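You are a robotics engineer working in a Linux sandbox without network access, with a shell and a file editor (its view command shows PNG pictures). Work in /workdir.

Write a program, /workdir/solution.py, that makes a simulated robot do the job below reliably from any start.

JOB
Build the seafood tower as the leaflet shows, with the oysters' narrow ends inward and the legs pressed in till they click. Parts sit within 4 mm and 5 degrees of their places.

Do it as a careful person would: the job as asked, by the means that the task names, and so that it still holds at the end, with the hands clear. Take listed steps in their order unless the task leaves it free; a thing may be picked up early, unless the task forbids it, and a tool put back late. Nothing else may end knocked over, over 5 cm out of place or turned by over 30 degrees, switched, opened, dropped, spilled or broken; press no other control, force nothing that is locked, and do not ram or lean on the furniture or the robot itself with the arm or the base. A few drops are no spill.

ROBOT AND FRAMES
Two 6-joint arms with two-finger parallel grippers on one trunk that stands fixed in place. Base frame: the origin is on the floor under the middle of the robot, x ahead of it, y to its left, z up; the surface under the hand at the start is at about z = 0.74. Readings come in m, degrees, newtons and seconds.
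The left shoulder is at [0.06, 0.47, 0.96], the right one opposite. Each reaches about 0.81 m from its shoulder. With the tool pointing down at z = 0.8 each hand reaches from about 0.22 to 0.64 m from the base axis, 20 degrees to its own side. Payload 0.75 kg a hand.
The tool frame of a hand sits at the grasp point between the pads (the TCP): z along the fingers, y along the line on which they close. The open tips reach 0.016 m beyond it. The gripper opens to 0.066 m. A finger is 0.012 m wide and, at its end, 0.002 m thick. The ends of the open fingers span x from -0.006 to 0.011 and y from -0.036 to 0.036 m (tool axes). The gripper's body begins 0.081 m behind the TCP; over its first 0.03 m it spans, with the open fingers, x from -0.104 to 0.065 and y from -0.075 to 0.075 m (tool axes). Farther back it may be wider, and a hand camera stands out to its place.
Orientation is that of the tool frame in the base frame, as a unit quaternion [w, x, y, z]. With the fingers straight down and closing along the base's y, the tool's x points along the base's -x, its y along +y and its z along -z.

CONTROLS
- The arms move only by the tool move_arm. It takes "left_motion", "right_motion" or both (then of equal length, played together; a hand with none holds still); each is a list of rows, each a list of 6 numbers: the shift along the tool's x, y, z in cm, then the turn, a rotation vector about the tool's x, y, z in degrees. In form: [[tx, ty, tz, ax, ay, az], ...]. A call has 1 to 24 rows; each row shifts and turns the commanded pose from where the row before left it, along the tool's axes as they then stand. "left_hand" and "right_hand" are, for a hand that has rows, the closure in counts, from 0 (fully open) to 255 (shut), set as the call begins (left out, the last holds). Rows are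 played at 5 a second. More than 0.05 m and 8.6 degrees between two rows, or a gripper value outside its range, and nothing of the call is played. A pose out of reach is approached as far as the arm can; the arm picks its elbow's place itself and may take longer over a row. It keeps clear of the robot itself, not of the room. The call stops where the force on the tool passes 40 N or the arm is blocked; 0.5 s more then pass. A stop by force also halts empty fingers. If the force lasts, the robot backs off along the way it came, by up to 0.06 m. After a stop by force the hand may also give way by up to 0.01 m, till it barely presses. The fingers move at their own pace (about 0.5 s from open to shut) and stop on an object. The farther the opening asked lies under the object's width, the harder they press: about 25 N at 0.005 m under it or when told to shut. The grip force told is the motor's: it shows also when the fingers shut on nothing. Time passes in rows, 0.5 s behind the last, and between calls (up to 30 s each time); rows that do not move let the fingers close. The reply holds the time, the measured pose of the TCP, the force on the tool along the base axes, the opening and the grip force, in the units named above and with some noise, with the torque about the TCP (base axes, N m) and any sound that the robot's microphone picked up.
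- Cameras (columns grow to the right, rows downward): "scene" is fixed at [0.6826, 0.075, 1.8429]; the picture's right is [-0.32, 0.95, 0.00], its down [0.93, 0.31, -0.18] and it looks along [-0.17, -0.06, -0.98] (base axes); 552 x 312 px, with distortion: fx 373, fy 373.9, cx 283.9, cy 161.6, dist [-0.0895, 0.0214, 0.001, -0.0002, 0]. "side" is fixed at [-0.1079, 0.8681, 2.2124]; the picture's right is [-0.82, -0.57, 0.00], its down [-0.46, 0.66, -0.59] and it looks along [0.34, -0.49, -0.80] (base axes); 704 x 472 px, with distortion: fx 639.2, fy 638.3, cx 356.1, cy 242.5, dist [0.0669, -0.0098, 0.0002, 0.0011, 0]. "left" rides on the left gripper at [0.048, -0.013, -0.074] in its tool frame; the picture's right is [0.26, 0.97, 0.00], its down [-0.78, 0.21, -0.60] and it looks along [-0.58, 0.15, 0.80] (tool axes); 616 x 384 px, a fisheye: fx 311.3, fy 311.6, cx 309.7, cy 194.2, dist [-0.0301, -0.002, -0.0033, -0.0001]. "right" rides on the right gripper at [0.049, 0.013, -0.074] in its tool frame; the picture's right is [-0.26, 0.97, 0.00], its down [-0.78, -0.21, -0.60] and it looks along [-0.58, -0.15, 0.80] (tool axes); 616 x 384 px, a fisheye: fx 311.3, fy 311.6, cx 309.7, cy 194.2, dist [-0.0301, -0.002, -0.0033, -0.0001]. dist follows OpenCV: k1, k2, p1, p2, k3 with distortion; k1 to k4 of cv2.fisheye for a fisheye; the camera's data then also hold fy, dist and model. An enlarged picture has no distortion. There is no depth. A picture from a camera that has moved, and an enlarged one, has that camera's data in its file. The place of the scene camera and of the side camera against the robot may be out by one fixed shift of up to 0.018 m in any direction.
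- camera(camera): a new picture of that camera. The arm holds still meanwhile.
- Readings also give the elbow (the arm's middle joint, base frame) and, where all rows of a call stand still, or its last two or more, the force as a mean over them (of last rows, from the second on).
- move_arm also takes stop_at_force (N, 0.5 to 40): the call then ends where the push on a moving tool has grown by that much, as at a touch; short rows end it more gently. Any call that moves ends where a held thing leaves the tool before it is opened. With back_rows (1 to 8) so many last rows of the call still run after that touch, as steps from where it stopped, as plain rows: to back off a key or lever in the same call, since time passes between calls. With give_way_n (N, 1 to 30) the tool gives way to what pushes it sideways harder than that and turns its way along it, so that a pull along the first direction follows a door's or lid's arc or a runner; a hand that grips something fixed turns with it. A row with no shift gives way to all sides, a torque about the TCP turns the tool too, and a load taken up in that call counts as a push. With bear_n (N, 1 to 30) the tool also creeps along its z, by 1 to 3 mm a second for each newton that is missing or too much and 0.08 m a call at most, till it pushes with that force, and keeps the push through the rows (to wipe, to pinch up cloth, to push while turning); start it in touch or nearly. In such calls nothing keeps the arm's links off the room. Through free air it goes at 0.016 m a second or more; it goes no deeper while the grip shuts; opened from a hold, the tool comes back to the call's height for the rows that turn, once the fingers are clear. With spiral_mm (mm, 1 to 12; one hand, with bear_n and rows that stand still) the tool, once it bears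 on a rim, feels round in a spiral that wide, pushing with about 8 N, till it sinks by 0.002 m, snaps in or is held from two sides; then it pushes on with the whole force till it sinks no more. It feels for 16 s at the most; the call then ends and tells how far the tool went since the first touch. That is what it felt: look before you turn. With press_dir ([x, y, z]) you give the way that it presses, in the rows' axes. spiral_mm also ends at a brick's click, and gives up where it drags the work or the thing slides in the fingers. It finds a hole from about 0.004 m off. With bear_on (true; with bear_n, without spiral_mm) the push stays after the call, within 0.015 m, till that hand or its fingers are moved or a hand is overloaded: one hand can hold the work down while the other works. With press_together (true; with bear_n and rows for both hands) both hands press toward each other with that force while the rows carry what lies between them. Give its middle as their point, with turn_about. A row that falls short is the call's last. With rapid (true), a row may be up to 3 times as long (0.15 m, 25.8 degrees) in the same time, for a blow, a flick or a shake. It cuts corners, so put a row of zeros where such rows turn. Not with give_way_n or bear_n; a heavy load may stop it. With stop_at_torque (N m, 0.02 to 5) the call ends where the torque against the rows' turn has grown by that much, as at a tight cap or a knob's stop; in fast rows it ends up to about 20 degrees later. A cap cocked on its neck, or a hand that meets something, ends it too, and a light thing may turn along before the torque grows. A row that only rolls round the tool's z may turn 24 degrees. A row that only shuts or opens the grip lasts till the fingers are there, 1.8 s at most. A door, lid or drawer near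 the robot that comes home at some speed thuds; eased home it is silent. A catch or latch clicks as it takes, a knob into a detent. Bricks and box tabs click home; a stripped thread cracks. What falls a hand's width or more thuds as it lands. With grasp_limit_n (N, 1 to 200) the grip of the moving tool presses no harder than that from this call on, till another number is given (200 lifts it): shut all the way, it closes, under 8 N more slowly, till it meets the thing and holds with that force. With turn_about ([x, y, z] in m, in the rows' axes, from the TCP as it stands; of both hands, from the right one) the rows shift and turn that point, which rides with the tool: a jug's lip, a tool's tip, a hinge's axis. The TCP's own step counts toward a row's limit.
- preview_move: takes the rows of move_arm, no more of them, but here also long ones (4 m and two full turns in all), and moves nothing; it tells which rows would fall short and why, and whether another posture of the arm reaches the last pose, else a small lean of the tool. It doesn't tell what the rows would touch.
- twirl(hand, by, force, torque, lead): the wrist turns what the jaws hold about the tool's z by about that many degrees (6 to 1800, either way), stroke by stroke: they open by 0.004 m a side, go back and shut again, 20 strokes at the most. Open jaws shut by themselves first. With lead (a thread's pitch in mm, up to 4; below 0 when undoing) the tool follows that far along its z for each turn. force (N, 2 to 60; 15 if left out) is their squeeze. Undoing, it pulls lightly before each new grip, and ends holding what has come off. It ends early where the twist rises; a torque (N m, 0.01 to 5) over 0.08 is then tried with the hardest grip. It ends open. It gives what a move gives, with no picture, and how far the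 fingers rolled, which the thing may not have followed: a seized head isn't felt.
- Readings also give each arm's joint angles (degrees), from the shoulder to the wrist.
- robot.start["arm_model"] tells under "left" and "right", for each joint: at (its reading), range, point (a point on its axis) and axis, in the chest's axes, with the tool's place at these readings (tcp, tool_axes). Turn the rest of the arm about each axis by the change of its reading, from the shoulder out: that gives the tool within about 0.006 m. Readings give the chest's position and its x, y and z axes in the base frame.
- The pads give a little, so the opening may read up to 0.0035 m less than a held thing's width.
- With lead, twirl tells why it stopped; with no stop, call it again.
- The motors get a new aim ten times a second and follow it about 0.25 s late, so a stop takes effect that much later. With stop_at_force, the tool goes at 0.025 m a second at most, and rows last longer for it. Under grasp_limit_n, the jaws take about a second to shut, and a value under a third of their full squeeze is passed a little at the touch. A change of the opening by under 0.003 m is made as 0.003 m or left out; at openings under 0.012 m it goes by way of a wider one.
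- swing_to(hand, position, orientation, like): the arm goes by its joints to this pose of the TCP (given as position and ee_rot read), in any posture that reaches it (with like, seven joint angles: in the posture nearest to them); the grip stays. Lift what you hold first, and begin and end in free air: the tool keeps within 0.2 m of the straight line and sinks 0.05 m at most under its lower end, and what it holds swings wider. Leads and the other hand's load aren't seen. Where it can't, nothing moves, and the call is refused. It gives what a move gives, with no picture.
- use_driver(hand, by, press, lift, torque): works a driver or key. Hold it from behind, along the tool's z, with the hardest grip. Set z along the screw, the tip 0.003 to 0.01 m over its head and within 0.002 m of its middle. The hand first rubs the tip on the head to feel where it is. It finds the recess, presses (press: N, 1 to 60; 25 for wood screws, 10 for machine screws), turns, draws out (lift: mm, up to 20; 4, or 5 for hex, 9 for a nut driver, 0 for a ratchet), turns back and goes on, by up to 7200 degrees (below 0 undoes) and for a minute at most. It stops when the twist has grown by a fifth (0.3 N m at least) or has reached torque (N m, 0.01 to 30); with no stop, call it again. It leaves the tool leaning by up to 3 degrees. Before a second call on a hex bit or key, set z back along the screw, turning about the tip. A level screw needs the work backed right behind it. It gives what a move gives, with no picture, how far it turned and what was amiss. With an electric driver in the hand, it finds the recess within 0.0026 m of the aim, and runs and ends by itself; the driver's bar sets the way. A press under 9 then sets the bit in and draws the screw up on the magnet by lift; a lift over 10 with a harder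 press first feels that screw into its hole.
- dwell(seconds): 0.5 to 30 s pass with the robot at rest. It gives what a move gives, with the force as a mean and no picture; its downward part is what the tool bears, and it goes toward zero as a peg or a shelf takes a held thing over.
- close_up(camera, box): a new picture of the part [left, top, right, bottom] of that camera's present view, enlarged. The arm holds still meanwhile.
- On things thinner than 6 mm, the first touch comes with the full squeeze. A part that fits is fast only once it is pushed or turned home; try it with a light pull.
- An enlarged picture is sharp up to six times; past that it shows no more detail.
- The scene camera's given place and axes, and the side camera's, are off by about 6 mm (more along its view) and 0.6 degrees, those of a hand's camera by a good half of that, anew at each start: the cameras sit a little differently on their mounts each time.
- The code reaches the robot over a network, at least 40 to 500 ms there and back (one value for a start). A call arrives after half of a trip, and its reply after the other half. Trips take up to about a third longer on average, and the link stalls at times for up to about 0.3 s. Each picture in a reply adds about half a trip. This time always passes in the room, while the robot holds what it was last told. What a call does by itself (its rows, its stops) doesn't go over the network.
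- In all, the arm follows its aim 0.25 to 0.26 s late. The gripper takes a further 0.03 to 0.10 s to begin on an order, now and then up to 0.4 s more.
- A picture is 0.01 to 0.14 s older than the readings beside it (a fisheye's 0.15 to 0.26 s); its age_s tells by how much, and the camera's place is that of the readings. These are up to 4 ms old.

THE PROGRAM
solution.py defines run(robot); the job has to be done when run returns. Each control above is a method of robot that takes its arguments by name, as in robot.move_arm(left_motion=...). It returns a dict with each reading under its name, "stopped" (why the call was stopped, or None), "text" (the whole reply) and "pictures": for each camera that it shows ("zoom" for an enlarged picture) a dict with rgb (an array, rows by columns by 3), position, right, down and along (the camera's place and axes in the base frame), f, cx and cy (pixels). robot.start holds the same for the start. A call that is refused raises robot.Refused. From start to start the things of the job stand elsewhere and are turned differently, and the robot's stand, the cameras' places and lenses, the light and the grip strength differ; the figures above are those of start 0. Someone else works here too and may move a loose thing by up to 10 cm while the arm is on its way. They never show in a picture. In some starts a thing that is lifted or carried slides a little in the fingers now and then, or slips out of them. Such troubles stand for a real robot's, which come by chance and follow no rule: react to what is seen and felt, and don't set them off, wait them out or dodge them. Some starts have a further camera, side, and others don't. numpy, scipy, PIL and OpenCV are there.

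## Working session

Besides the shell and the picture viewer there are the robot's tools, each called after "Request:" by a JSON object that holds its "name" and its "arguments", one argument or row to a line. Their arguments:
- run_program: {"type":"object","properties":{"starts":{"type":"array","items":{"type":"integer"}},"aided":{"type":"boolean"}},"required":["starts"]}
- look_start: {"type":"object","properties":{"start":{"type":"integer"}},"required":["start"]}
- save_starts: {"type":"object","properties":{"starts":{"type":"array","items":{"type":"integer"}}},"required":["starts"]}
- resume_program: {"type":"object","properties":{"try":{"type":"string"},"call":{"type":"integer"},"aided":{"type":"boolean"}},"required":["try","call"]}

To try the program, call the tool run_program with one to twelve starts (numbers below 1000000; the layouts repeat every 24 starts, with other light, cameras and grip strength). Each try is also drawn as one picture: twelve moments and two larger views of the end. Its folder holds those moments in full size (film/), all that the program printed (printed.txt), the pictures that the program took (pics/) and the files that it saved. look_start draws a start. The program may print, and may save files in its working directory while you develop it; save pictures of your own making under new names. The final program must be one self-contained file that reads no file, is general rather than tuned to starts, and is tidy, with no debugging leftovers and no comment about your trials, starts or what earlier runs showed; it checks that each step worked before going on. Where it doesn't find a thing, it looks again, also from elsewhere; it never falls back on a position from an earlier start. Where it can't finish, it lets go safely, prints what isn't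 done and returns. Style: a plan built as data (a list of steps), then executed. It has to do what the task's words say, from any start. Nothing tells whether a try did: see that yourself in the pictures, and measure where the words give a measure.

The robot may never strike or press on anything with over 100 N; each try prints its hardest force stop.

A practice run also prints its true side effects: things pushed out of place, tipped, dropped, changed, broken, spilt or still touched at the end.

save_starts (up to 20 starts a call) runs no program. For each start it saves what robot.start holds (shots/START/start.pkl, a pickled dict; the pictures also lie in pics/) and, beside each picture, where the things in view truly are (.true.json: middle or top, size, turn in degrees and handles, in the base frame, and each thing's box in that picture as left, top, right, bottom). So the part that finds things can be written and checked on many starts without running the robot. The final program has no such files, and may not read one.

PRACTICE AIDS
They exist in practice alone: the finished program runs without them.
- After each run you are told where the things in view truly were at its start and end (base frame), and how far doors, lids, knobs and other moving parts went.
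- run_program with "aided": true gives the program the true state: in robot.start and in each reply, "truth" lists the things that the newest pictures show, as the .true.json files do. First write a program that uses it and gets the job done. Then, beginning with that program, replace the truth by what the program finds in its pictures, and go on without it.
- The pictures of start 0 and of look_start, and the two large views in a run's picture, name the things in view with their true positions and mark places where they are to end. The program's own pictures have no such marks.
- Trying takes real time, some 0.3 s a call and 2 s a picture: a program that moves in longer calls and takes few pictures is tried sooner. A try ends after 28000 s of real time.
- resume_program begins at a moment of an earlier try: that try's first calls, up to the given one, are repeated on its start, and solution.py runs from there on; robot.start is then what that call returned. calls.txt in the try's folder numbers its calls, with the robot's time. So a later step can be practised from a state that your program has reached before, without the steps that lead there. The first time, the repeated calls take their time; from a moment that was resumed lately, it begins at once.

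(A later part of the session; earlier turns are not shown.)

```bash
cd /workdir; ls -R runs/003_start0; cat runs/003_start0/calls.txt; head -c 1500 runs/003_start0/printed.txt
```

```text
runs/003_start0:
calls.txt
film
film.png
pics
printed.txt
solution.py

runs/003_start0/film:
00_0s.png
01_0s.png
02_5s.png
03_5s.png
04_5s.png
05_5s.png
06_12s.png
07_12s.png
08_12s.png
09_12s.png
10_13s.png
11_13s.png

runs/003_start0/pics:
000_left.json
000_left.png
000_right.json
000_right.png
000_scene.json
000_scene.png
000_side.json
000_side.png
001_zoom.json
001_zoom.png
003_right.json
003_right.png
004_zoom.json
004_zoom.png
005_zoom.json
005_zoom.png
006_zoom.json
006_zoom.png
007_zoom.json
007_zoom.png
008_zoom.json
008_zoom.png
011_right.json
011_right.png
012_zoom.json
012_zoom.png
013_zoom.json
013_zoom.png
016_left.json
016_left.png
017_zoom.json
017_zoom.png
1 0.2 s close_up
2 2.6 s move_arm
3 2.9 s camera
4 3.3 s close_up
5 3.8 s close_up
6 4.2 s close_up
7 4.8 s close_up
8 5.2 s close_up
9 8.3 s move_arm
10 8.6 s camera
11 9.0 s close_up
12 9.5 s close_up
13 11.9 s move_arm
14 12.2 s camera
15 12.7 s close_up
2.57 times; it has an f, cx and cy of its own
{'position': array([-0.1079,  0.8681,  2.2124]), 'right': array([-0.8196, -0.5729,  0.    ]), 'down': array([-0.4605,  0.6589, -0.5948]), 'along': array([ 0.3407, -0.4875, -0.8039]), 'f': 1640.9, 'cx': 559.3, 'cy': 441.4, 'age_s': 0.036, 'rgb': (474, 704, 3)}
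right cmd [ 0.55 -0.15  0.98] err [-4.2  0.7 -1.6] [-0.32  1.03  0.26] []
t: 2.6
left_position: [0.3736, 0.1857, 1.016]
left_ee_rot: [-0.009, 0.001, 1.0, 0.008]
left_force: [-2.0, 1.3, -1.2]
left_moment: [-0.05, -0.05, 0.01]
left_finger_gap: 0.066
left_grip_force: 0.1
left_joint angles: [42.1, 13.7, 0.0, 80.4, 0.0, 87.3, 42.0]
left_elbow: [0.156, 0.384, 1.2369]
right_position: [0.5458, -0.1493, 0.9784]
right_ee_rot: [0.292, -0.003, 0.956, -0.002]
right_force: [-3.4, -3.2, 0.0]
right_moment: [-0.04, 0.07, 0.0]
right_finger_gap: 0.066
right_grip_force: 0.0
right_joint angles: [40.6, 28.8, 0.0, 70.8, -26.0, 56.2, 50.3]
right_elbow: [0.2089, -0.3421, 1.1941]
right joints allow a turn about the tool's z of: [120.0, -220.0]
chest position: [-0.0001, 0.0002, 0.9599]
chest axes: [[1.0, 0.0, 0.0], [0.0, 1.0, 0.0], [0.0, 0.0, 1.0]]
taken
1.59 times; it has an f, cx and cy of its own {'position': array([ 0.4647, -0.1368,  1.0123]), 'right': array([0.2073, 0.968 , 0.1414]), 'down': array([ 0.3067, -0.2015,  0.9303]), 'along': array([ 0.9289, -0.1494, -0.3387]), 'f': 495.2, 'cx': 307.2, 'cy': 306.0, 'age_s': 0.169, 'rgb': (616, 616, 3)}
3.19 times; it has an f, cx and cy of its own {'posi
```

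View /workdir/runs/003_start0/film.png

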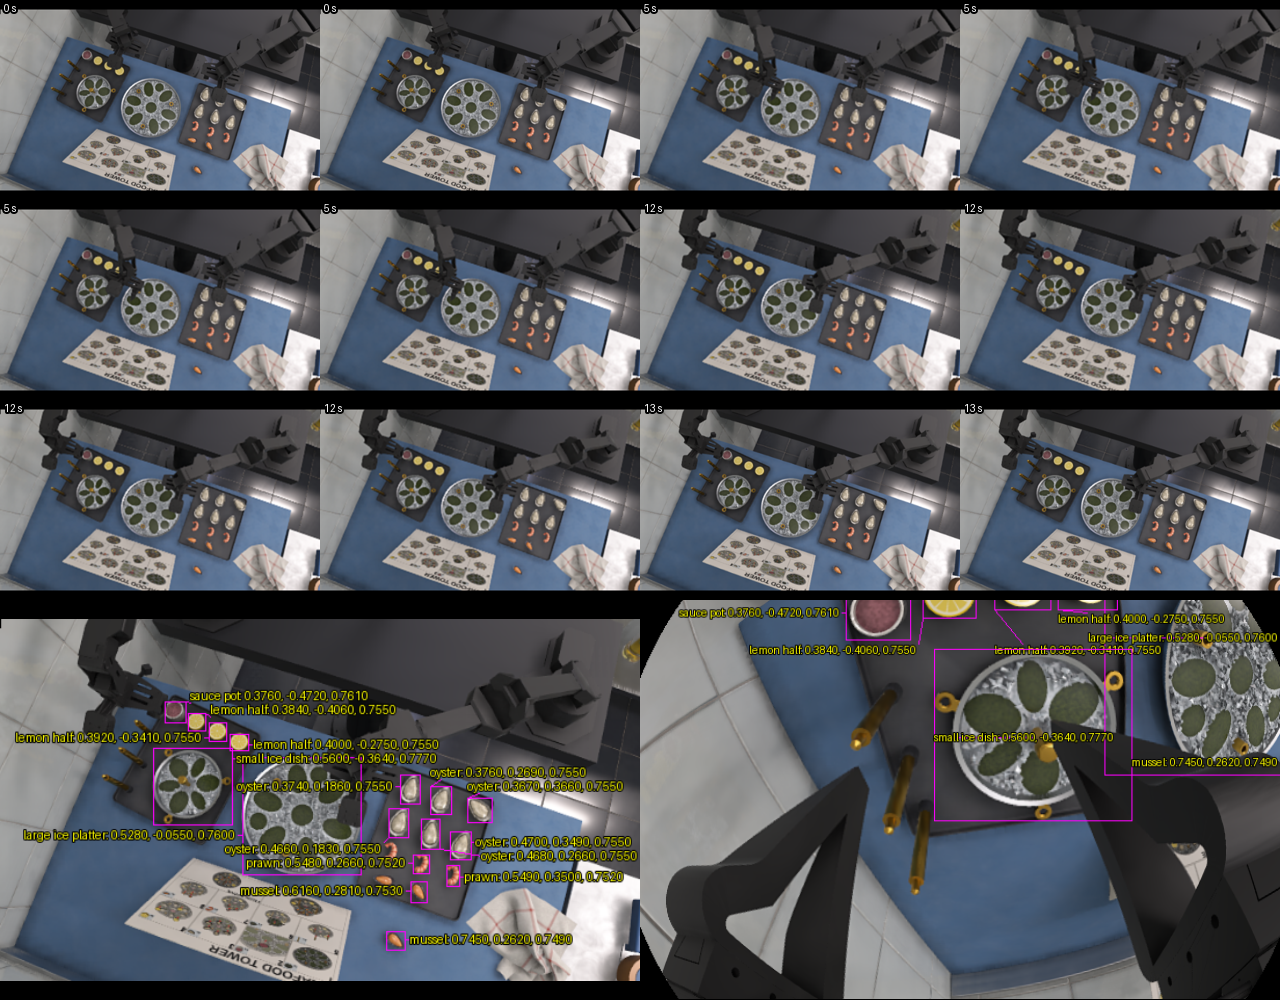

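View /workdir/runs/003_start0/pics/004_zoom.png

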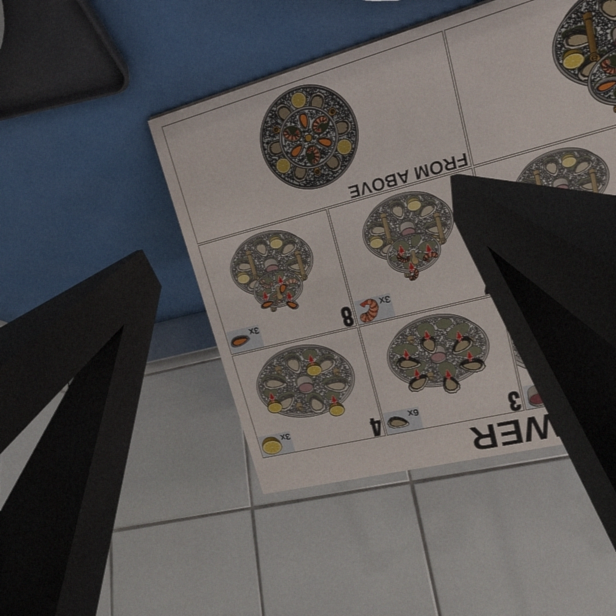

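View /workdir/runs/003_start0/pics/005_zoom.png

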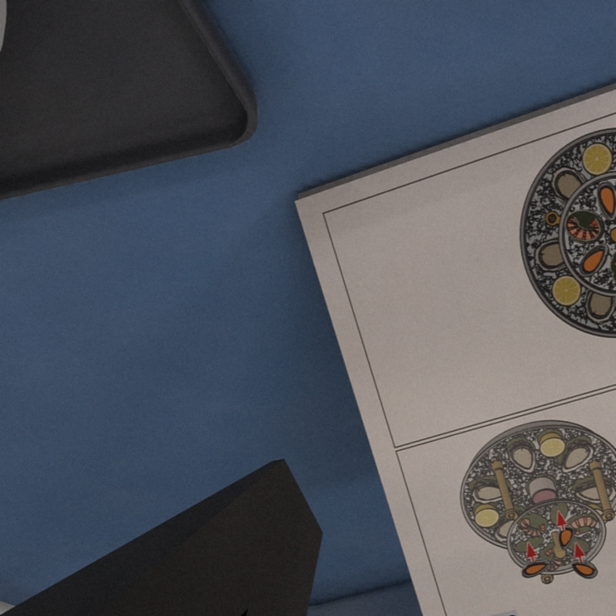

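View /workdir/runs/003_start0/pics/006_zoom.png

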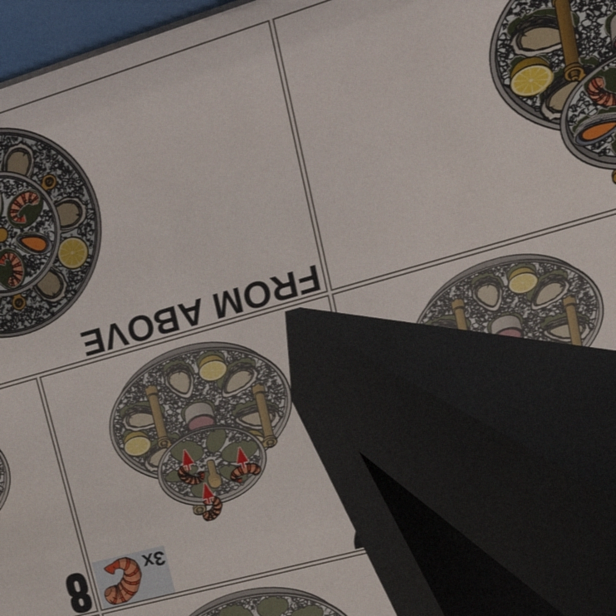

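View /workdir/runs/003_start0/pics/017_zoom.png

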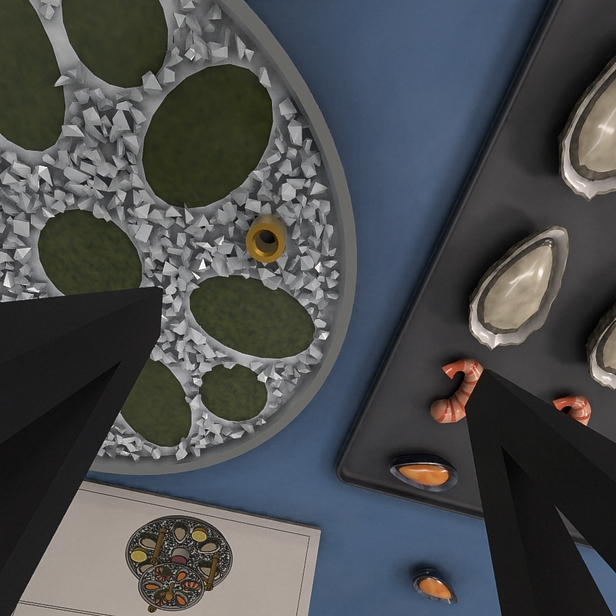

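```bash
cd /workdir; cat > dev/truths.py <<'E'
import json,glob,numpy as np
def things(s):
    out=[]
    for f in glob.glob(f'/workdir/shots/{s}/pics/*.true.json'):
        for t in json.load(open(f))['things']:
            if not any(o['name']==t['name'] and o['centre']==t['centre'] for o in out): out.append(t)
    return out
if __name__=='__main__':
  for s in range(24):
    T=things(s)
    from collections import Counter
    c=Counter(t['name'] for t in T)
    p=[t for t in T if t['name']=='large ice platter'][0]
    d=[t for t in T if t['name']=='small ice dish']
    P=np.array(p['centre'])
    print(s,p['centre'],p['yaw'],'dL %.3f dR %.3f'%(np.hypot(P[0]-.06,P[1]-.47),np.hypot(P[0]-.06,P[1]+.47)),d and (d[0]['centre'],d[0]['yaw']),dict(c) if s<3 else list(c.values()),'mus',[(t['centre'][:2],round(np.hypot(t['centre'][0]-.06,t['centre'][1]-.47),2)) for t in T if t['name']=='mussel'])
E
python3 dev/truths.py
cat > solution.py <<'E'
import numpy as np, cv2
from scipy.spatial.transform import Rotation as Rot
def Rq(q): return Rot.from_quat([q[1],q[2],q[3],q[0]]).as_matrix()
DOWN=np.diag([-1.,1,-1])
class A:
    def __init__(s,robot):
        s.r=robot; s.last=robot.start
        s.cmd={h:(np.array(robot.start[h+'_position']),Rq(robot.start[h+'_ee_rot'])) for h in('left','right')}
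    def go(s,h,p,R,**kw):
        p0,R0=s.cmd[h]; p=np.array(p,float)
        rv=Rot.from_matrix(R0.T@R).as_rotvec()
        n=int(max(np.linalg.norm(p-p0)/0.03,np.degrees(np.linalg.norm(rv))/8))+1
        rows=[];Rc=R0
        for i in range(n):
            rows.append(list(Rc.T@(p-p0)/n*100)+list(np.degrees(rv)/n)); Rc=Rc@Rot.from_rotvec(rv/n).as_matrix()
        rows=[[float(v) for v in r] for r in rows]
        s.last=s.r.move_arm(**{h+'_motion':rows},**kw); s.cmd[h]=(p,R)
        print(h,'cmd',p,'err',np.round((np.array(s.last[h+'_position'])-p)*1000,1),np.round(np.degrees(Rot.from_matrix(Rq(s.last[h+'_ee_rot'])@R.T).as_rotvec()),2),list(s.last['pictures']))
        return s.last
def proj(c,P):
    d=np.array(P)-c['position']; x,y,z=d@c['right'],d@c['down'],d@c['along']
    r=np.hypot(x,y); th=np.arctan2(r,z); k=c['dist']
    t=th*(1+k[0]*th**2+k[1]*th**4+k[2]*th**6+k[3]*th**8)
    return c['cx']+c['f']*t*x/r,c['cy']+c['fy']*t*y/r
def run(robot):
    a=A(robot)
    r=a.go('right',[0.57,-0.15,0.95],Rot.from_euler('z',20,degrees=True).as_matrix()@Rot.from_euler('y',-60,degrees=True).as_matrix()@DOWN); print(r['text'])
    r=robot.camera(camera='right')
    for y in (0,90,180):
      for x in (170,270,370):
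        r=robot.close_up(camera='right',box=[x-10,y,x+110,y+110])
E
```

```text
0 [0.528, -0.055, 0.76] -93.0 dL 0.703 dR 0.625 ([0.56, -0.364, 0.777], -97.0) {'large ice platter': 1, 'oyster': 6, 'lemon half': 3, 'sauce pot': 1, 'small ice dish': 1, 'prawn': 2, 'mussel': 2} mus [([0.616, 0.281], np.float64(0.59)), ([0.745, 0.262], np.float64(0.72))]
1 [0.386, -0.152, 0.76] -89.0 dL 0.702 dR 0.455 ([0.467, -0.45, 0.777], -92.0) {'large ice platter': 1, 'oyster': 6, 'lemon half': 3, 'sauce pot': 1, 'small ice dish': 1, 'prawn': 2, 'mussel': 2} mus [([0.539, 0.232], np.float64(0.53)), ([0.645, 0.101], np.float64(0.69))]
2 [0.429, -0.046, 0.76] -87.0 dL 0.634 dR 0.562 ([0.498, -0.337, 0.777], -88.0) {'large ice platter': 1, 'oyster': 6, 'lemon half': 3, 'sauce pot': 1, 'small ice dish': 1, 'prawn': 2, 'mussel': 2} mus [([0.723, 0.293], np.float64(0.69)), ([0.566, 0.261], np.float64(0.55))]
3 [0.38, -0.054, 0.76] -86.0 dL 0.614 dR 0.525 ([0.455, -0.34, 0.777], -90.0) [1, 6, 3, 1, 1, 2, 2] mus [([0.639, 0.202], np.float64(0.64)), ([0.522, 0.272], np.float64(0.5))]
4 [0.434, -0.056, 0.76] -90.0 dL 0.645 dR 0.558 ([0.505, -0.34, 0.777], -90.0) [1, 6, 3, 1, 1, 2, 2] mus [([0.563, 0.354], np.float64(0.52)), ([0.689, 0.188], np.float64(0.69))]
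5 [0.428, -0.054, 0.76] -86.0 dL 0.640 dR 0.555 ([0.497, -0.349, 0.777], -92.0) [1, 6, 3, 1, 1, 2, 2] mus [([0.703, 0.262], np.float64(0.68)), ([0.728, 0.35], np.float64(0.68))]
6 [0.43, -0.061, 0.76] -90.0 dL 0.647 dR 0.552 ([0.505, -0.34, 0.777], -90.0) [1, 6, 3, 1, 1, 2, 2] mus [([0.576, 0.326], np.float64(0.54)), ([0.567, 0.261], np.float64(0.55))]
7 [0.435, -0.043, 0.76] -87.0 dL 0.635 dR 0.568 ([0.468, -0.347, 0.777], -92.0) [1, 6, 3, 1, 1, 2, 2] mus [([0.664, 0.335], np.float64(0.62)), ([0.52, 0.277], np.float64(0.5))]
8 [0.393, -0.053, 0.76] -91.0 dL 0.620 dR 0.534 ([0.455, -0.34, 0.777], -90.0) [1, 6, 3, 1, 1, 2, 2] mus [([0.653, 0.249], np.float64(0.63)), ([0.614, 0.385], np.float64(0.56))]
9 [0.398, -0.05, 0.76] -90.0 dL 0.620 dR 0.539 ([0.46, -0.353, 0.777], -94.0) [1, 6, 3, 1, 1, 2, 2] mus [([0.509, 0.372], np.float64(0.46)), ([0.614, 0.318], np.float64(0.57))]
10 [0.375, -0.048, 0.76] -90.0 dL 0.606 dR 0.527 ([0.471, -0.358, 0.777], -95.0) [1, 6, 3, 1, 1, 2, 2] mus [([0.591, 0.309], np.float64(0.55)), ([0.627, 0.226], np.float64(0.62))]
11 [0.448, -0.15, 0.76] -90.0 dL 0.731 dR 0.503 ([0.505, -0.44, 0.777], -90.0) [1, 6, 3, 1, 1, 2, 2] mus [([0.583, 0.08], np.float64(0.65)), ([0.697, 0.119], np.float64(0.73))]
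12 [0.475, -0.041, 0.76] -92.0 dL 0.658 dR 0.597 ([0.49, -0.335, 0.777], -88.0) [1, 6, 3, 1, 1, 2, 2] mus [([0.721, 0.251], np.float64(0.7)), ([0.6, 0.259], np.float64(0.58))]
13 [0.457, -0.107, 0.76] -176.0 dL 0.700 dR 0.538 ([0.555, -0.39, 0.777], -90.0) [1, 6, 3, 1, 1, 2, 2] mus [([0.733, 0.227], np.float64(0.72)), ([0.728, 0.314], np.float64(0.69))]
14 [0.399, -0.059, 0.76] -89.0 dL 0.628 dR 0.533 ([0.467, -0.347, 0.777], -92.0) [1, 6, 3, 1, 1, 2, 2] mus [([0.669, 0.204], np.float64(0.66)), ([0.578, 0.307], np.float64(0.54))]
15 [0.414, -0.061, 0.76] -91.0 dL 0.638 dR 0.541 ([0.455, -0.34, 0.777], -90.0) [1, 6, 3, 1, 1, 2, 2] mus [([0.634, 0.235], np.float64(0.62)), ([0.533, 0.2], np.float64(0.54))]
16 [0.417, -0.059, 0.76] -89.0 dL 0.638 dR 0.544 ([0.445, -0.344, 0.777], -91.0) [1, 6, 3, 1, 1, 2, 2] mus [([0.628, 0.274], np.float64(0.6)), ([0.525, 0.287], np.float64(0.5))]
17 [0.51, -0.043, 0.76] -91.0 dL 0.682 dR 0.620 ([0.569, -0.358, 0.777], -97.0) [1, 6, 3, 1, 1, 2, 2] mus [([0.71, 0.251], np.float64(0.69)), ([0.621, 0.376], np.float64(0.57))]
18 [0.418, -0.155, 0.76] -90.0 dL 0.720 dR 0.477 ([0.442, -0.435, 0.777], -89.0) [1, 6, 3, 1, 1, 2, 2] mus [([0.642, 0.219], np.float64(0.63)), ([0.623, 0.144], np.float64(0.65))]
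19 [0.405, -0.049, 0.76] -91.0 dL 0.623 dR 0.544 ([0.455, -0.34, 0.777], -90.0) [1, 6, 3, 1, 1, 2, 2] mus [([0.713, 0.251], np.float64(0.69)), ([0.616, 0.199], np.float64(0.62))]
20 [0.442, -0.155, 0.76] -91.0 dL 0.732 dR 0.495 ([0.455, -0.44, 0.777], -90.0) [1, 6, 3, 1, 1, 2, 2] mus [([0.516, 0.259], np.float64(0.5)), ([0.605, 0.087], np.float64(0.67))]
21 [0.496, -0.051, 0.76] -92.0 dL 0.679 dR 0.605 ([0.556, -0.345, 0.777], -92.0) [1, 6, 3, 1, 1, 2, 2] mus [([0.727, 0.343], np.float64(0.68)), ([0.645, 0.249], np.float64(0.63))]
22 [0.532, -0.101, 0.76] -94.0 dL 0.741 dR 0.599 ([0.555, -0.39, 0.777], -90.0) [1, 6, 3, 1, 1, 2, 2] mus [([0.629, 0.298], np.float64(0.59)), ([0.629, 0.215], np.float64(0.62))]
23 [0.509, -0.053, 0.76] -91.0 dL 0.689 dR 0.613 ([0.594, -0.341, 0.777], -91.0) [1, 6, 3, 1, 1, 2, 2] mus [([0.751, 0.265], np.float64(0.72)), ([0.67, 0.37], np.float64(0.62))]
```

Request:
{"name": "run_program", "arguments": {
  "starts": [0],
  "aided": true
}}

```text
start 0: the program ran to its end; ended at 7 s after 11 calls; force stops 0; side effects: none; picture: runs/004_start0/film.png
truly, at the start (base frame, m): large ice platter middle [0.528, -0.055, 0.76], turned -93.0 degrees; oyster middle [0.367, 0.366, 0.755], turned 63.0 degrees; oyster middle [0.376, 0.269, 0.755], turned -8.0 degrees; oyster middle [0.374, 0.186, 0.755], turned 2.0 degrees; oyster middle [0.47, 0.349, 0.755], turned -5.0 degrees; oyster middle [0.468, 0.266, 0.755], turned 7.0 degrees; oyster middle [0.466, 0.183, 0.755], turned -4.0 degrees; lemon half middle [0.4, -0.275, 0.755], turned -97.0 degrees; lemon half middle [0.392, -0.341, 0.755], turned -97.0 degrees; lemon half middle [0.384, -0.406, 0.755], turned -97.0 degrees; sauce pot middle [0.376, -0.472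, 0.761], turned -97.0 degrees; small ice dish middle [0.56, -0.364, 0.777], turned -97.0 degrees; prawn middle [0.549, 0.35, 0.752], turned 5.0 degrees; mussel middle [0.616, 0.281, 0.753], turned -128.0 degrees; prawn middle [0.548, 0.266, 0.752], turned -6.0 degrees; mussel middle [0.745, 0.262, 0.749], turned -114.0 degrees
truly, at the end (base frame, m): large ice platter middle [0.528, -0.055, 0.76], turned -93.0 degrees; oyster middle [0.367, 0.366, 0.755], turned 63.0 degrees; oyster middle [0.376, 0.269, 0.755], turned -8.0 degrees; oyster middle [0.374, 0.186, 0.755], turned 2.0 degrees; oyster middle [0.47, 0.349, 0.755], turned -5.0 degrees; oyster middle [0.468, 0.266, 0.755], turned 7.0 degrees; oyster middle [0.466, 0.183, 0.755], turned -4.0 degrees; lemon half middle [0.4, -0.275, 0.755], turned -97.0 degrees; lemon half middle [0.392, -0.341, 0.755], turned -97.0 degrees; lemon half middle [0.384, -0.406, 0.755], turned -97.0 degrees; sauce pot middle [0.376, -0.472, 0.761], turned -97.0 degrees; small ice dish middle [0.56, -0.364, 0.777], turned -97.0 degrees; prawn middle [0.549, 0.35, 0.752], turned 5.0 degrees; mussel middle [0.616, 0.281, 0.753], turned -128.0 degrees; prawn middle [0.548, 0.266, 0.752], turned -6.0 degrees; mussel middle [0.745, 0.262, 0.749], turned -114.0 degrees
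right cmd [ 0.57 -0.15  0.95] err [-0.3  2.1  4.6] [ 1.2   0.06 -0.43] []
t: 2.4
left_position: [0.3736, 0.1857, 1.016]
left_ee_rot: [-0.009, 0.001, 1.0, 0.008]
left_force: [-2.0, 1.3, -1.2]
left_moment: [-0.05, -0.05, 0.01]
left_finger_gap: 0.066
left_grip_force: 0.1
left_joint angles: [42.2, 13.7, 0.0, 80.4, 0.0, 87.3, 42.0]
left_elbow: [0.156, 0.384, 1.2369]
right_position: [0.5697, -0.1479, 0.9546]
right_ee_rot: [0.494, -0.142, 0.853, 0.094]
right_force: [0.6, 0.4, 1.6]
right_moment: [-0.04, -0.01, -0.01]
right_finger_gap: 0.066
right_grip_force: 0.0
right_joint angles: [37.1, 24.3, 0.0, 96.8, -91.1, 14.6, 101.0]
right_elbow: [0.2019, -0.3631, 1.2091]
right joints allow a turn about the tool's z of: [70.0, -280.0]
chest position: [-0.0001, 0.0002, 0.9599]
chest axes: [[1.0, 0.0, 0.0], [0.0, 1.0, 0.0], [0.0, 0.0, 1.0]]
```

```bash
cd /workdir; cat > dev/sheet.py <<'E'
import sys,cv2,numpy as np
def sheet(files,out,cols=3,w=550,rot=False):
    ims=[]
    for f in files:
        im=cv2.imread(f) if isinstance(f,str) else f
        if rot: im=im[::-1,::-1].copy()
        im=cv2.resize(im,(w,int(im.shape[0]*w/im.shape[1])),interpolation=cv2.INTER_AREA)
        if isinstance(f,str): cv2.putText(im,f.split('/')[-1][:-4],(4,16),0,.5,(0,255,255),1)
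        ims.append(im)
    h=max(i.shape[0] for i in ims)
    ims=[np.pad(i,((0,h-i.shape[0]),(0,0),(0,0))) for i in ims]
    while len(ims)%cols: ims.append(np.zeros_like(ims[0]))
    cv2.imwrite(out,np.vstack([np.hstack(ims[i:i+cols]) for i in range(0,len(ims),cols)]))
if __name__=='__main__':
    sheet(sys.argv[4:],sys.argv[1],int(sys.argv[2]),int(sys.argv[3]))
E
python3 -c "
import sys; sys.path.insert(0,'dev')
from sheet import *
import glob
sheet(sorted(glob.glob('runs/004_start0/pics/*zoom.png'))[::-1],'viz/leaf.png',3,560,True)"
```

```text
(no output)
```

View /workdir/viz/leaf.png

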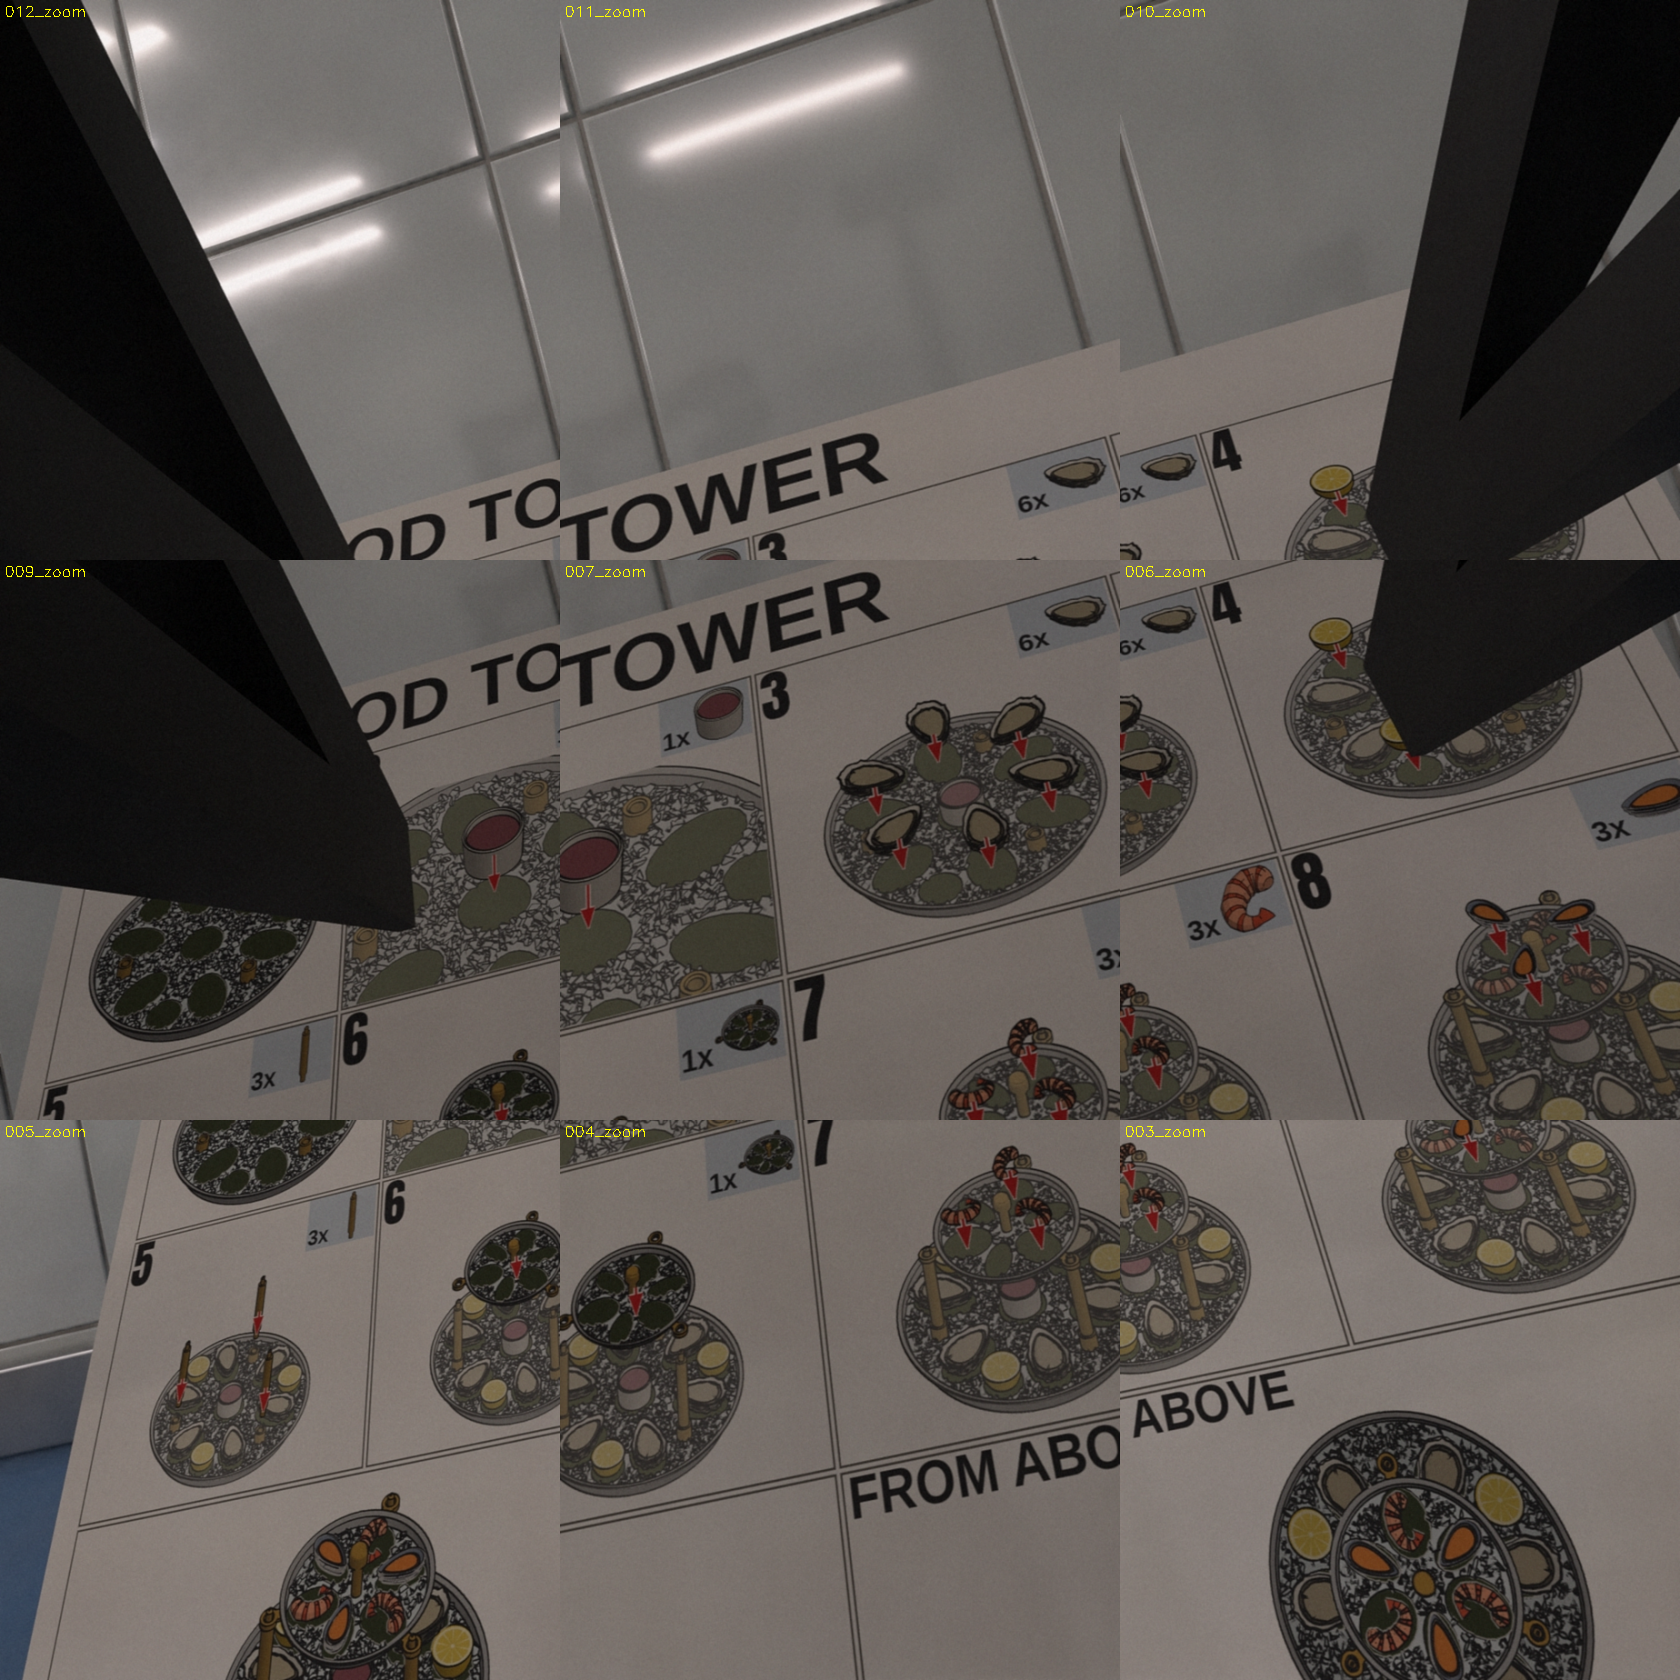

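```bash
cd /workdir; cat > dev/tri.py <<'E'
import json,numpy as np
def ray(f,u,v):
    c=json.load(open(f)); d=np.array(c['right'])*(u-c['cx'])/c['f']+np.array(c['down'])*(v-c['cy'])/c['f']+np.array(c['along'])
    return np.array(c['position']),d/np.linalg.norm(d)
def tri(rs):
    A=sum(np.eye(3)-np.outer(d,d) for p,d in rs); b=sum((np.eye(3)-np.outer(d,d))@p for p,d in rs)
    return np.linalg.solve(A,b)
E
python3 -c "
import sys; sys.path.insert(0,'dev')
from tri import *
k=616/560
print(tri([ray('runs/003_start0/pics/004_zoom.json',310,137),ray('runs/004_start0/pics/003_zoom.json',(1680-1422)*k,(1680-1587)*k)]))
print(tri([ray('runs/003_start0/pics/004_zoom.json',438,357),ray('runs/004_start0/pics/007_zoom.json',(1120-960)*k,(1120-795)*k)]))
print(tri([ray('runs/003_start0/pics/004_zoom.json',345,318),ray('runs/004_start0/pics/006_zoom.json',(1680-1312)*k,(1120-880)*k)]))
"
```

```text
[ 0.77323167 -0.16431835  0.7667832 ]
[ 0.83678151 -0.1039569   0.93605315]
[ 0.81839621 -0.16507495  0.89794015]
```

```bash
cd /workdir; cat > dev/x_base.py <<'E'
import numpy as np, cv2
from scipy.spatial.transform import Rotation as Rot
np.set_printoptions(suppress=True,precision=4,linewidth=150)
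def Rq(q): return Rot.from_quat([q[1],q[2],q[3],q[0]]).as_matrix()
DOWN=np.diag([-1.,1,-1])
def Rz(a): return Rot.from_euler('z',a,degrees=True).as_matrix()
def Ry(a): return Rot.from_euler('y',a,degrees=True).as_matrix()
def Rx(a): return Rot.from_euler('x',a,degrees=True).as_matrix()
def ori(yaw,pitch,roll=0): return Rz(yaw)@Ry(-pitch)@DOWN@Rz(roll)
class A:
    def __init__(s,robot):
        s.r=robot; s.last=robot.start
        s.cmd={h:(np.array(robot.start[h+'_position']),Rq(robot.start[h+'_ee_rot'])) for h in('left','right')}
        s.base={k:v for k,v in robot.start['pictures'].items()}
    def go(s,h,p,R,step=0.03,quiet=False,**kw):
        p0,R0=s.cmd[h]; p=np.array(p,float)
        rv=Rot.from_matrix(R0.T@R).as_rotvec()
        n=int(max(np.linalg.norm(p-p0)/step,np.degrees(np.linalg.norm(rv))/8))+1
        rows=[];Rc=R0
        for i in range(n):
            rows.append(list(Rc.T@(p-p0)/n*100)+list(np.degrees(rv)/n)); Rc=Rc@Rot.from_rotvec(rv/n).as_matrix()
        rows=[[float(v) for v in r] for r in rows]
        for i in range(0,n,24):
            s.last=s.r.move_arm(**{h+'_motion':rows[i:i+24]},**kw)
        s.cmd[h]=(p,R)
        if not quiet: print(h,'cmd',p,'err',np.round((np.array(s.last[h+'_position'])-p)*1000,1),np.round(np.degrees(Rot.from_matrix(Rq(s.last[h+'_ee_rot'])@R.T).as_rotvec()),2),s.last['stopped'],s.last[h+'_force'])
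        return s.last
    def zoom(s,name,P,half):
        c=s.r.camera(camera=name)['pictures'][name] if name in('left','right') else s.base[name]
        u,v=proj(c,P); H,W=c['rgb'].shape[:2]
        return s.r.close_up(camera=name,box=[int(max(0,u-half)),int(max(0,v-half)),int(min(W,u+half)),int(min(H,v+half))])
def proj(c,P):
    d=np.array(P)-c['position']; x,y,z=d@c['right'],d@c['down'],d@c['along']
    k=c.get('dist')
    if c.get('model')=='fisheye':
        r=np.hypot(x,y); th=np.arctan2(r,z)
        t=th*(1+k[0]*th**2+k[1]*th**4+k[2]*th**6+k[3]*th**8)
        return c['cx']+c['f']*t*x/r,c['cy']+c['fy']*t*y/r
    x=x/z;y=y/z;r2=x*x+y*y; g=1 if k is None else 1+k[0]*r2+k[1]*r2*r2
    return c['cx']+c['f']*x*g,c['cy']+c['f']*y*g
E
cat dev/x_base.py > solution.py; cat >> solution.py <<'E'
def run(robot):
    a=A(robot)
    a.go('right',[0.55,-0.19,0.95],ori(10,32))
    a.go('right',[0.66,-0.18,0.85],ori(10,32))
    r=robot.camera(camera='right')
    robot.close_up(camera='right',box=[200,90,420,310])
    a.zoom('right',[0.775,-0.164,0.78],70)
    a.go('right',[0.55,-0.19,0.95],ori(10,32))
    a.go('right',[0.3,-0.45,1.05],ori(0,0))
    a.go('left',[0.25,0.45,1.05],ori(0,0))
    a.zoom('scene',[0.528,-0.055,0.76],58)
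    a.zoom('scene',[0.56,-0.364,0.76],42)
    a.zoom('scene',[0.56,-0.5,0.8],42)
    a.zoom('scene',[0.42,0.27,0.76],42)
    a.zoom('scene',[0.58,0.27,0.76],42)
    a.zoom('scene',[0.39,-0.37,0.76],42)
    a.zoom('side',[0.56,-0.44,0.8],45)
    a.zoom('side',[0.528,-0.055,0.76],60)
E
```

```text
(no output)
```

Request:
{"name": "run_program", "arguments": {
  "starts": [0],
  "aided": true
}}

```text
start 0: the program ran to its end; ended at 18 s after 17 calls; force stops 0; side effects: none; picture: runs/005_start0/film.png
truly, at the start (base frame, m): large ice platter middle [0.528, -0.055, 0.76], turned -93.0 degrees; oyster middle [0.367, 0.366, 0.755], turned 63.0 degrees; oyster middle [0.376, 0.269, 0.755], turned -8.0 degrees; oyster middle [0.374, 0.186, 0.755], turned 2.0 degrees; oyster middle [0.47, 0.349, 0.755], turned -5.0 degrees; oyster middle [0.468, 0.266, 0.755], turned 7.0 degrees; oyster middle [0.466, 0.183, 0.755], turned -4.0 degrees; lemon half middle [0.4, -0.275, 0.755], turned -97.0 degrees; lemon half middle [0.392, -0.341, 0.755], turned -97.0 degrees; lemon half middle [0.384, -0.406, 0.755], turned -97.0 degrees; sauce pot middle [0.376, -0.472, 0.761], turned -97.0 degrees; small ice dish middle [0.56, -0.364, 0.777], turned -97.0 degrees; prawn middle [0.549, 0.35, 0.752], turned 5.0 degrees; mussel middle [0.616, 0.281, 0.753], turned -128.0 degrees; prawn middle [0.548, 0.266, 0.752], turned -6.0 degrees; mussel middle [0.745, 0.262, 0.749], turned -114.0 degrees
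truly, at the end (base frame, m): large ice platter middle [0.528, -0.055, 0.76], turned -93.0 degrees; oyster middle [0.367, 0.366, 0.755], turned 63.0 degrees; oyster middle [0.376, 0.269, 0.755], turned -8.0 degrees; oyster middle [0.374, 0.186, 0.755], turned 2.0 degrees; oyster middle [0.47, 0.349, 0.755], turned -5.0 degrees; oyster middle [0.468, 0.266, 0.755], turned 7.0 degrees; oyster middle [0.466, 0.183, 0.755], turned -4.0 degrees; lemon half middle [0.4, -0.275, 0.755], turned -97.0 degrees; lemon half middle [0.392, -0.341, 0.755], turned -97.0 degrees; lemon half middle [0.384, -0.406, 0.755], turned -97.0 degrees; sauce pot middle [0.376, -0.472, 0.761], turned -97.0 degrees; small ice dish middle [0.56, -0.364, 0.777], turned -97.0 degrees; prawn middle [0.549, 0.35, 0.752], turned 5.0 degrees; mussel middle [0.616, 0.281, 0.753], turned -128.0 degrees; prawn middle [0.548, 0.266, 0.752], turned -6.0 degrees; mussel middle [0.745, 0.262, 0.749], turned -114.0 degrees
right cmd [ 0.55 -0.19  0.95] err [-2.1  2.3  1.1] [ 0.28  0.35 -0.25] None [-1.1, -0.6, 1.3]
right cmd [ 0.66 -0.18  0.85] err [-2.6  0.6 -3.3] [0.05 0.56 0.05] None [-5.6, -3.4, -0.2]
right cmd [ 0.55 -0.19  0.95] err [ 1.3  0.5 -9.1] [-0.14  0.54 -0.12] None [3.9, 2.9, -0.5]
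right cmd [ 0.3  -0.45  1.05] err [3.  1.  0.3] [ 0.69 -0.34 -0.11] None [2.0, 0.4, 1.0]
left cmd [0.25 0.45 1.05] err [ 0.8 -1.5 -0.1] [-0.57 -0.11  0.23] None [2.1, -0.4, 0.8]
```

```bash
cd /workdir; ls runs/005_start0/pics/*.png | tr '\n' ' '; python3 -c "
import sys; sys.path.insert(0,'dev')
from sheet import *
import glob
f=sorted(glob.glob('runs/005_start0/pics/*zoom.png'))
sheet(f[:2],'viz/a.png',2,800,True)
sheet(f[2:],'viz/b.png',3,552)"
```

```text
runs/005_start0/pics/000_left.png runs/005_start0/pics/000_right.png runs/005_start0/pics/000_scene.png runs/005_start0/pics/000_side.png runs/005_start0/pics/003_right.png runs/005_start0/pics/004_zoom.png runs/005_start0/pics/005_right.png runs/005_start0/pics/007_zoom.png runs/005_start0/pics/012_zoom.png runs/005_start0/pics/013_zoom.png runs/005_start0/pics/014_zoom.png runs/005_start0/pics/015_zoom.png runs/005_start0/pics/016_zoom.png runs/005_start0/pics/018_zoom.png runs/005_start0/pics/019_zoom.png runs/005_start0/pics/020_zoom.png 
```

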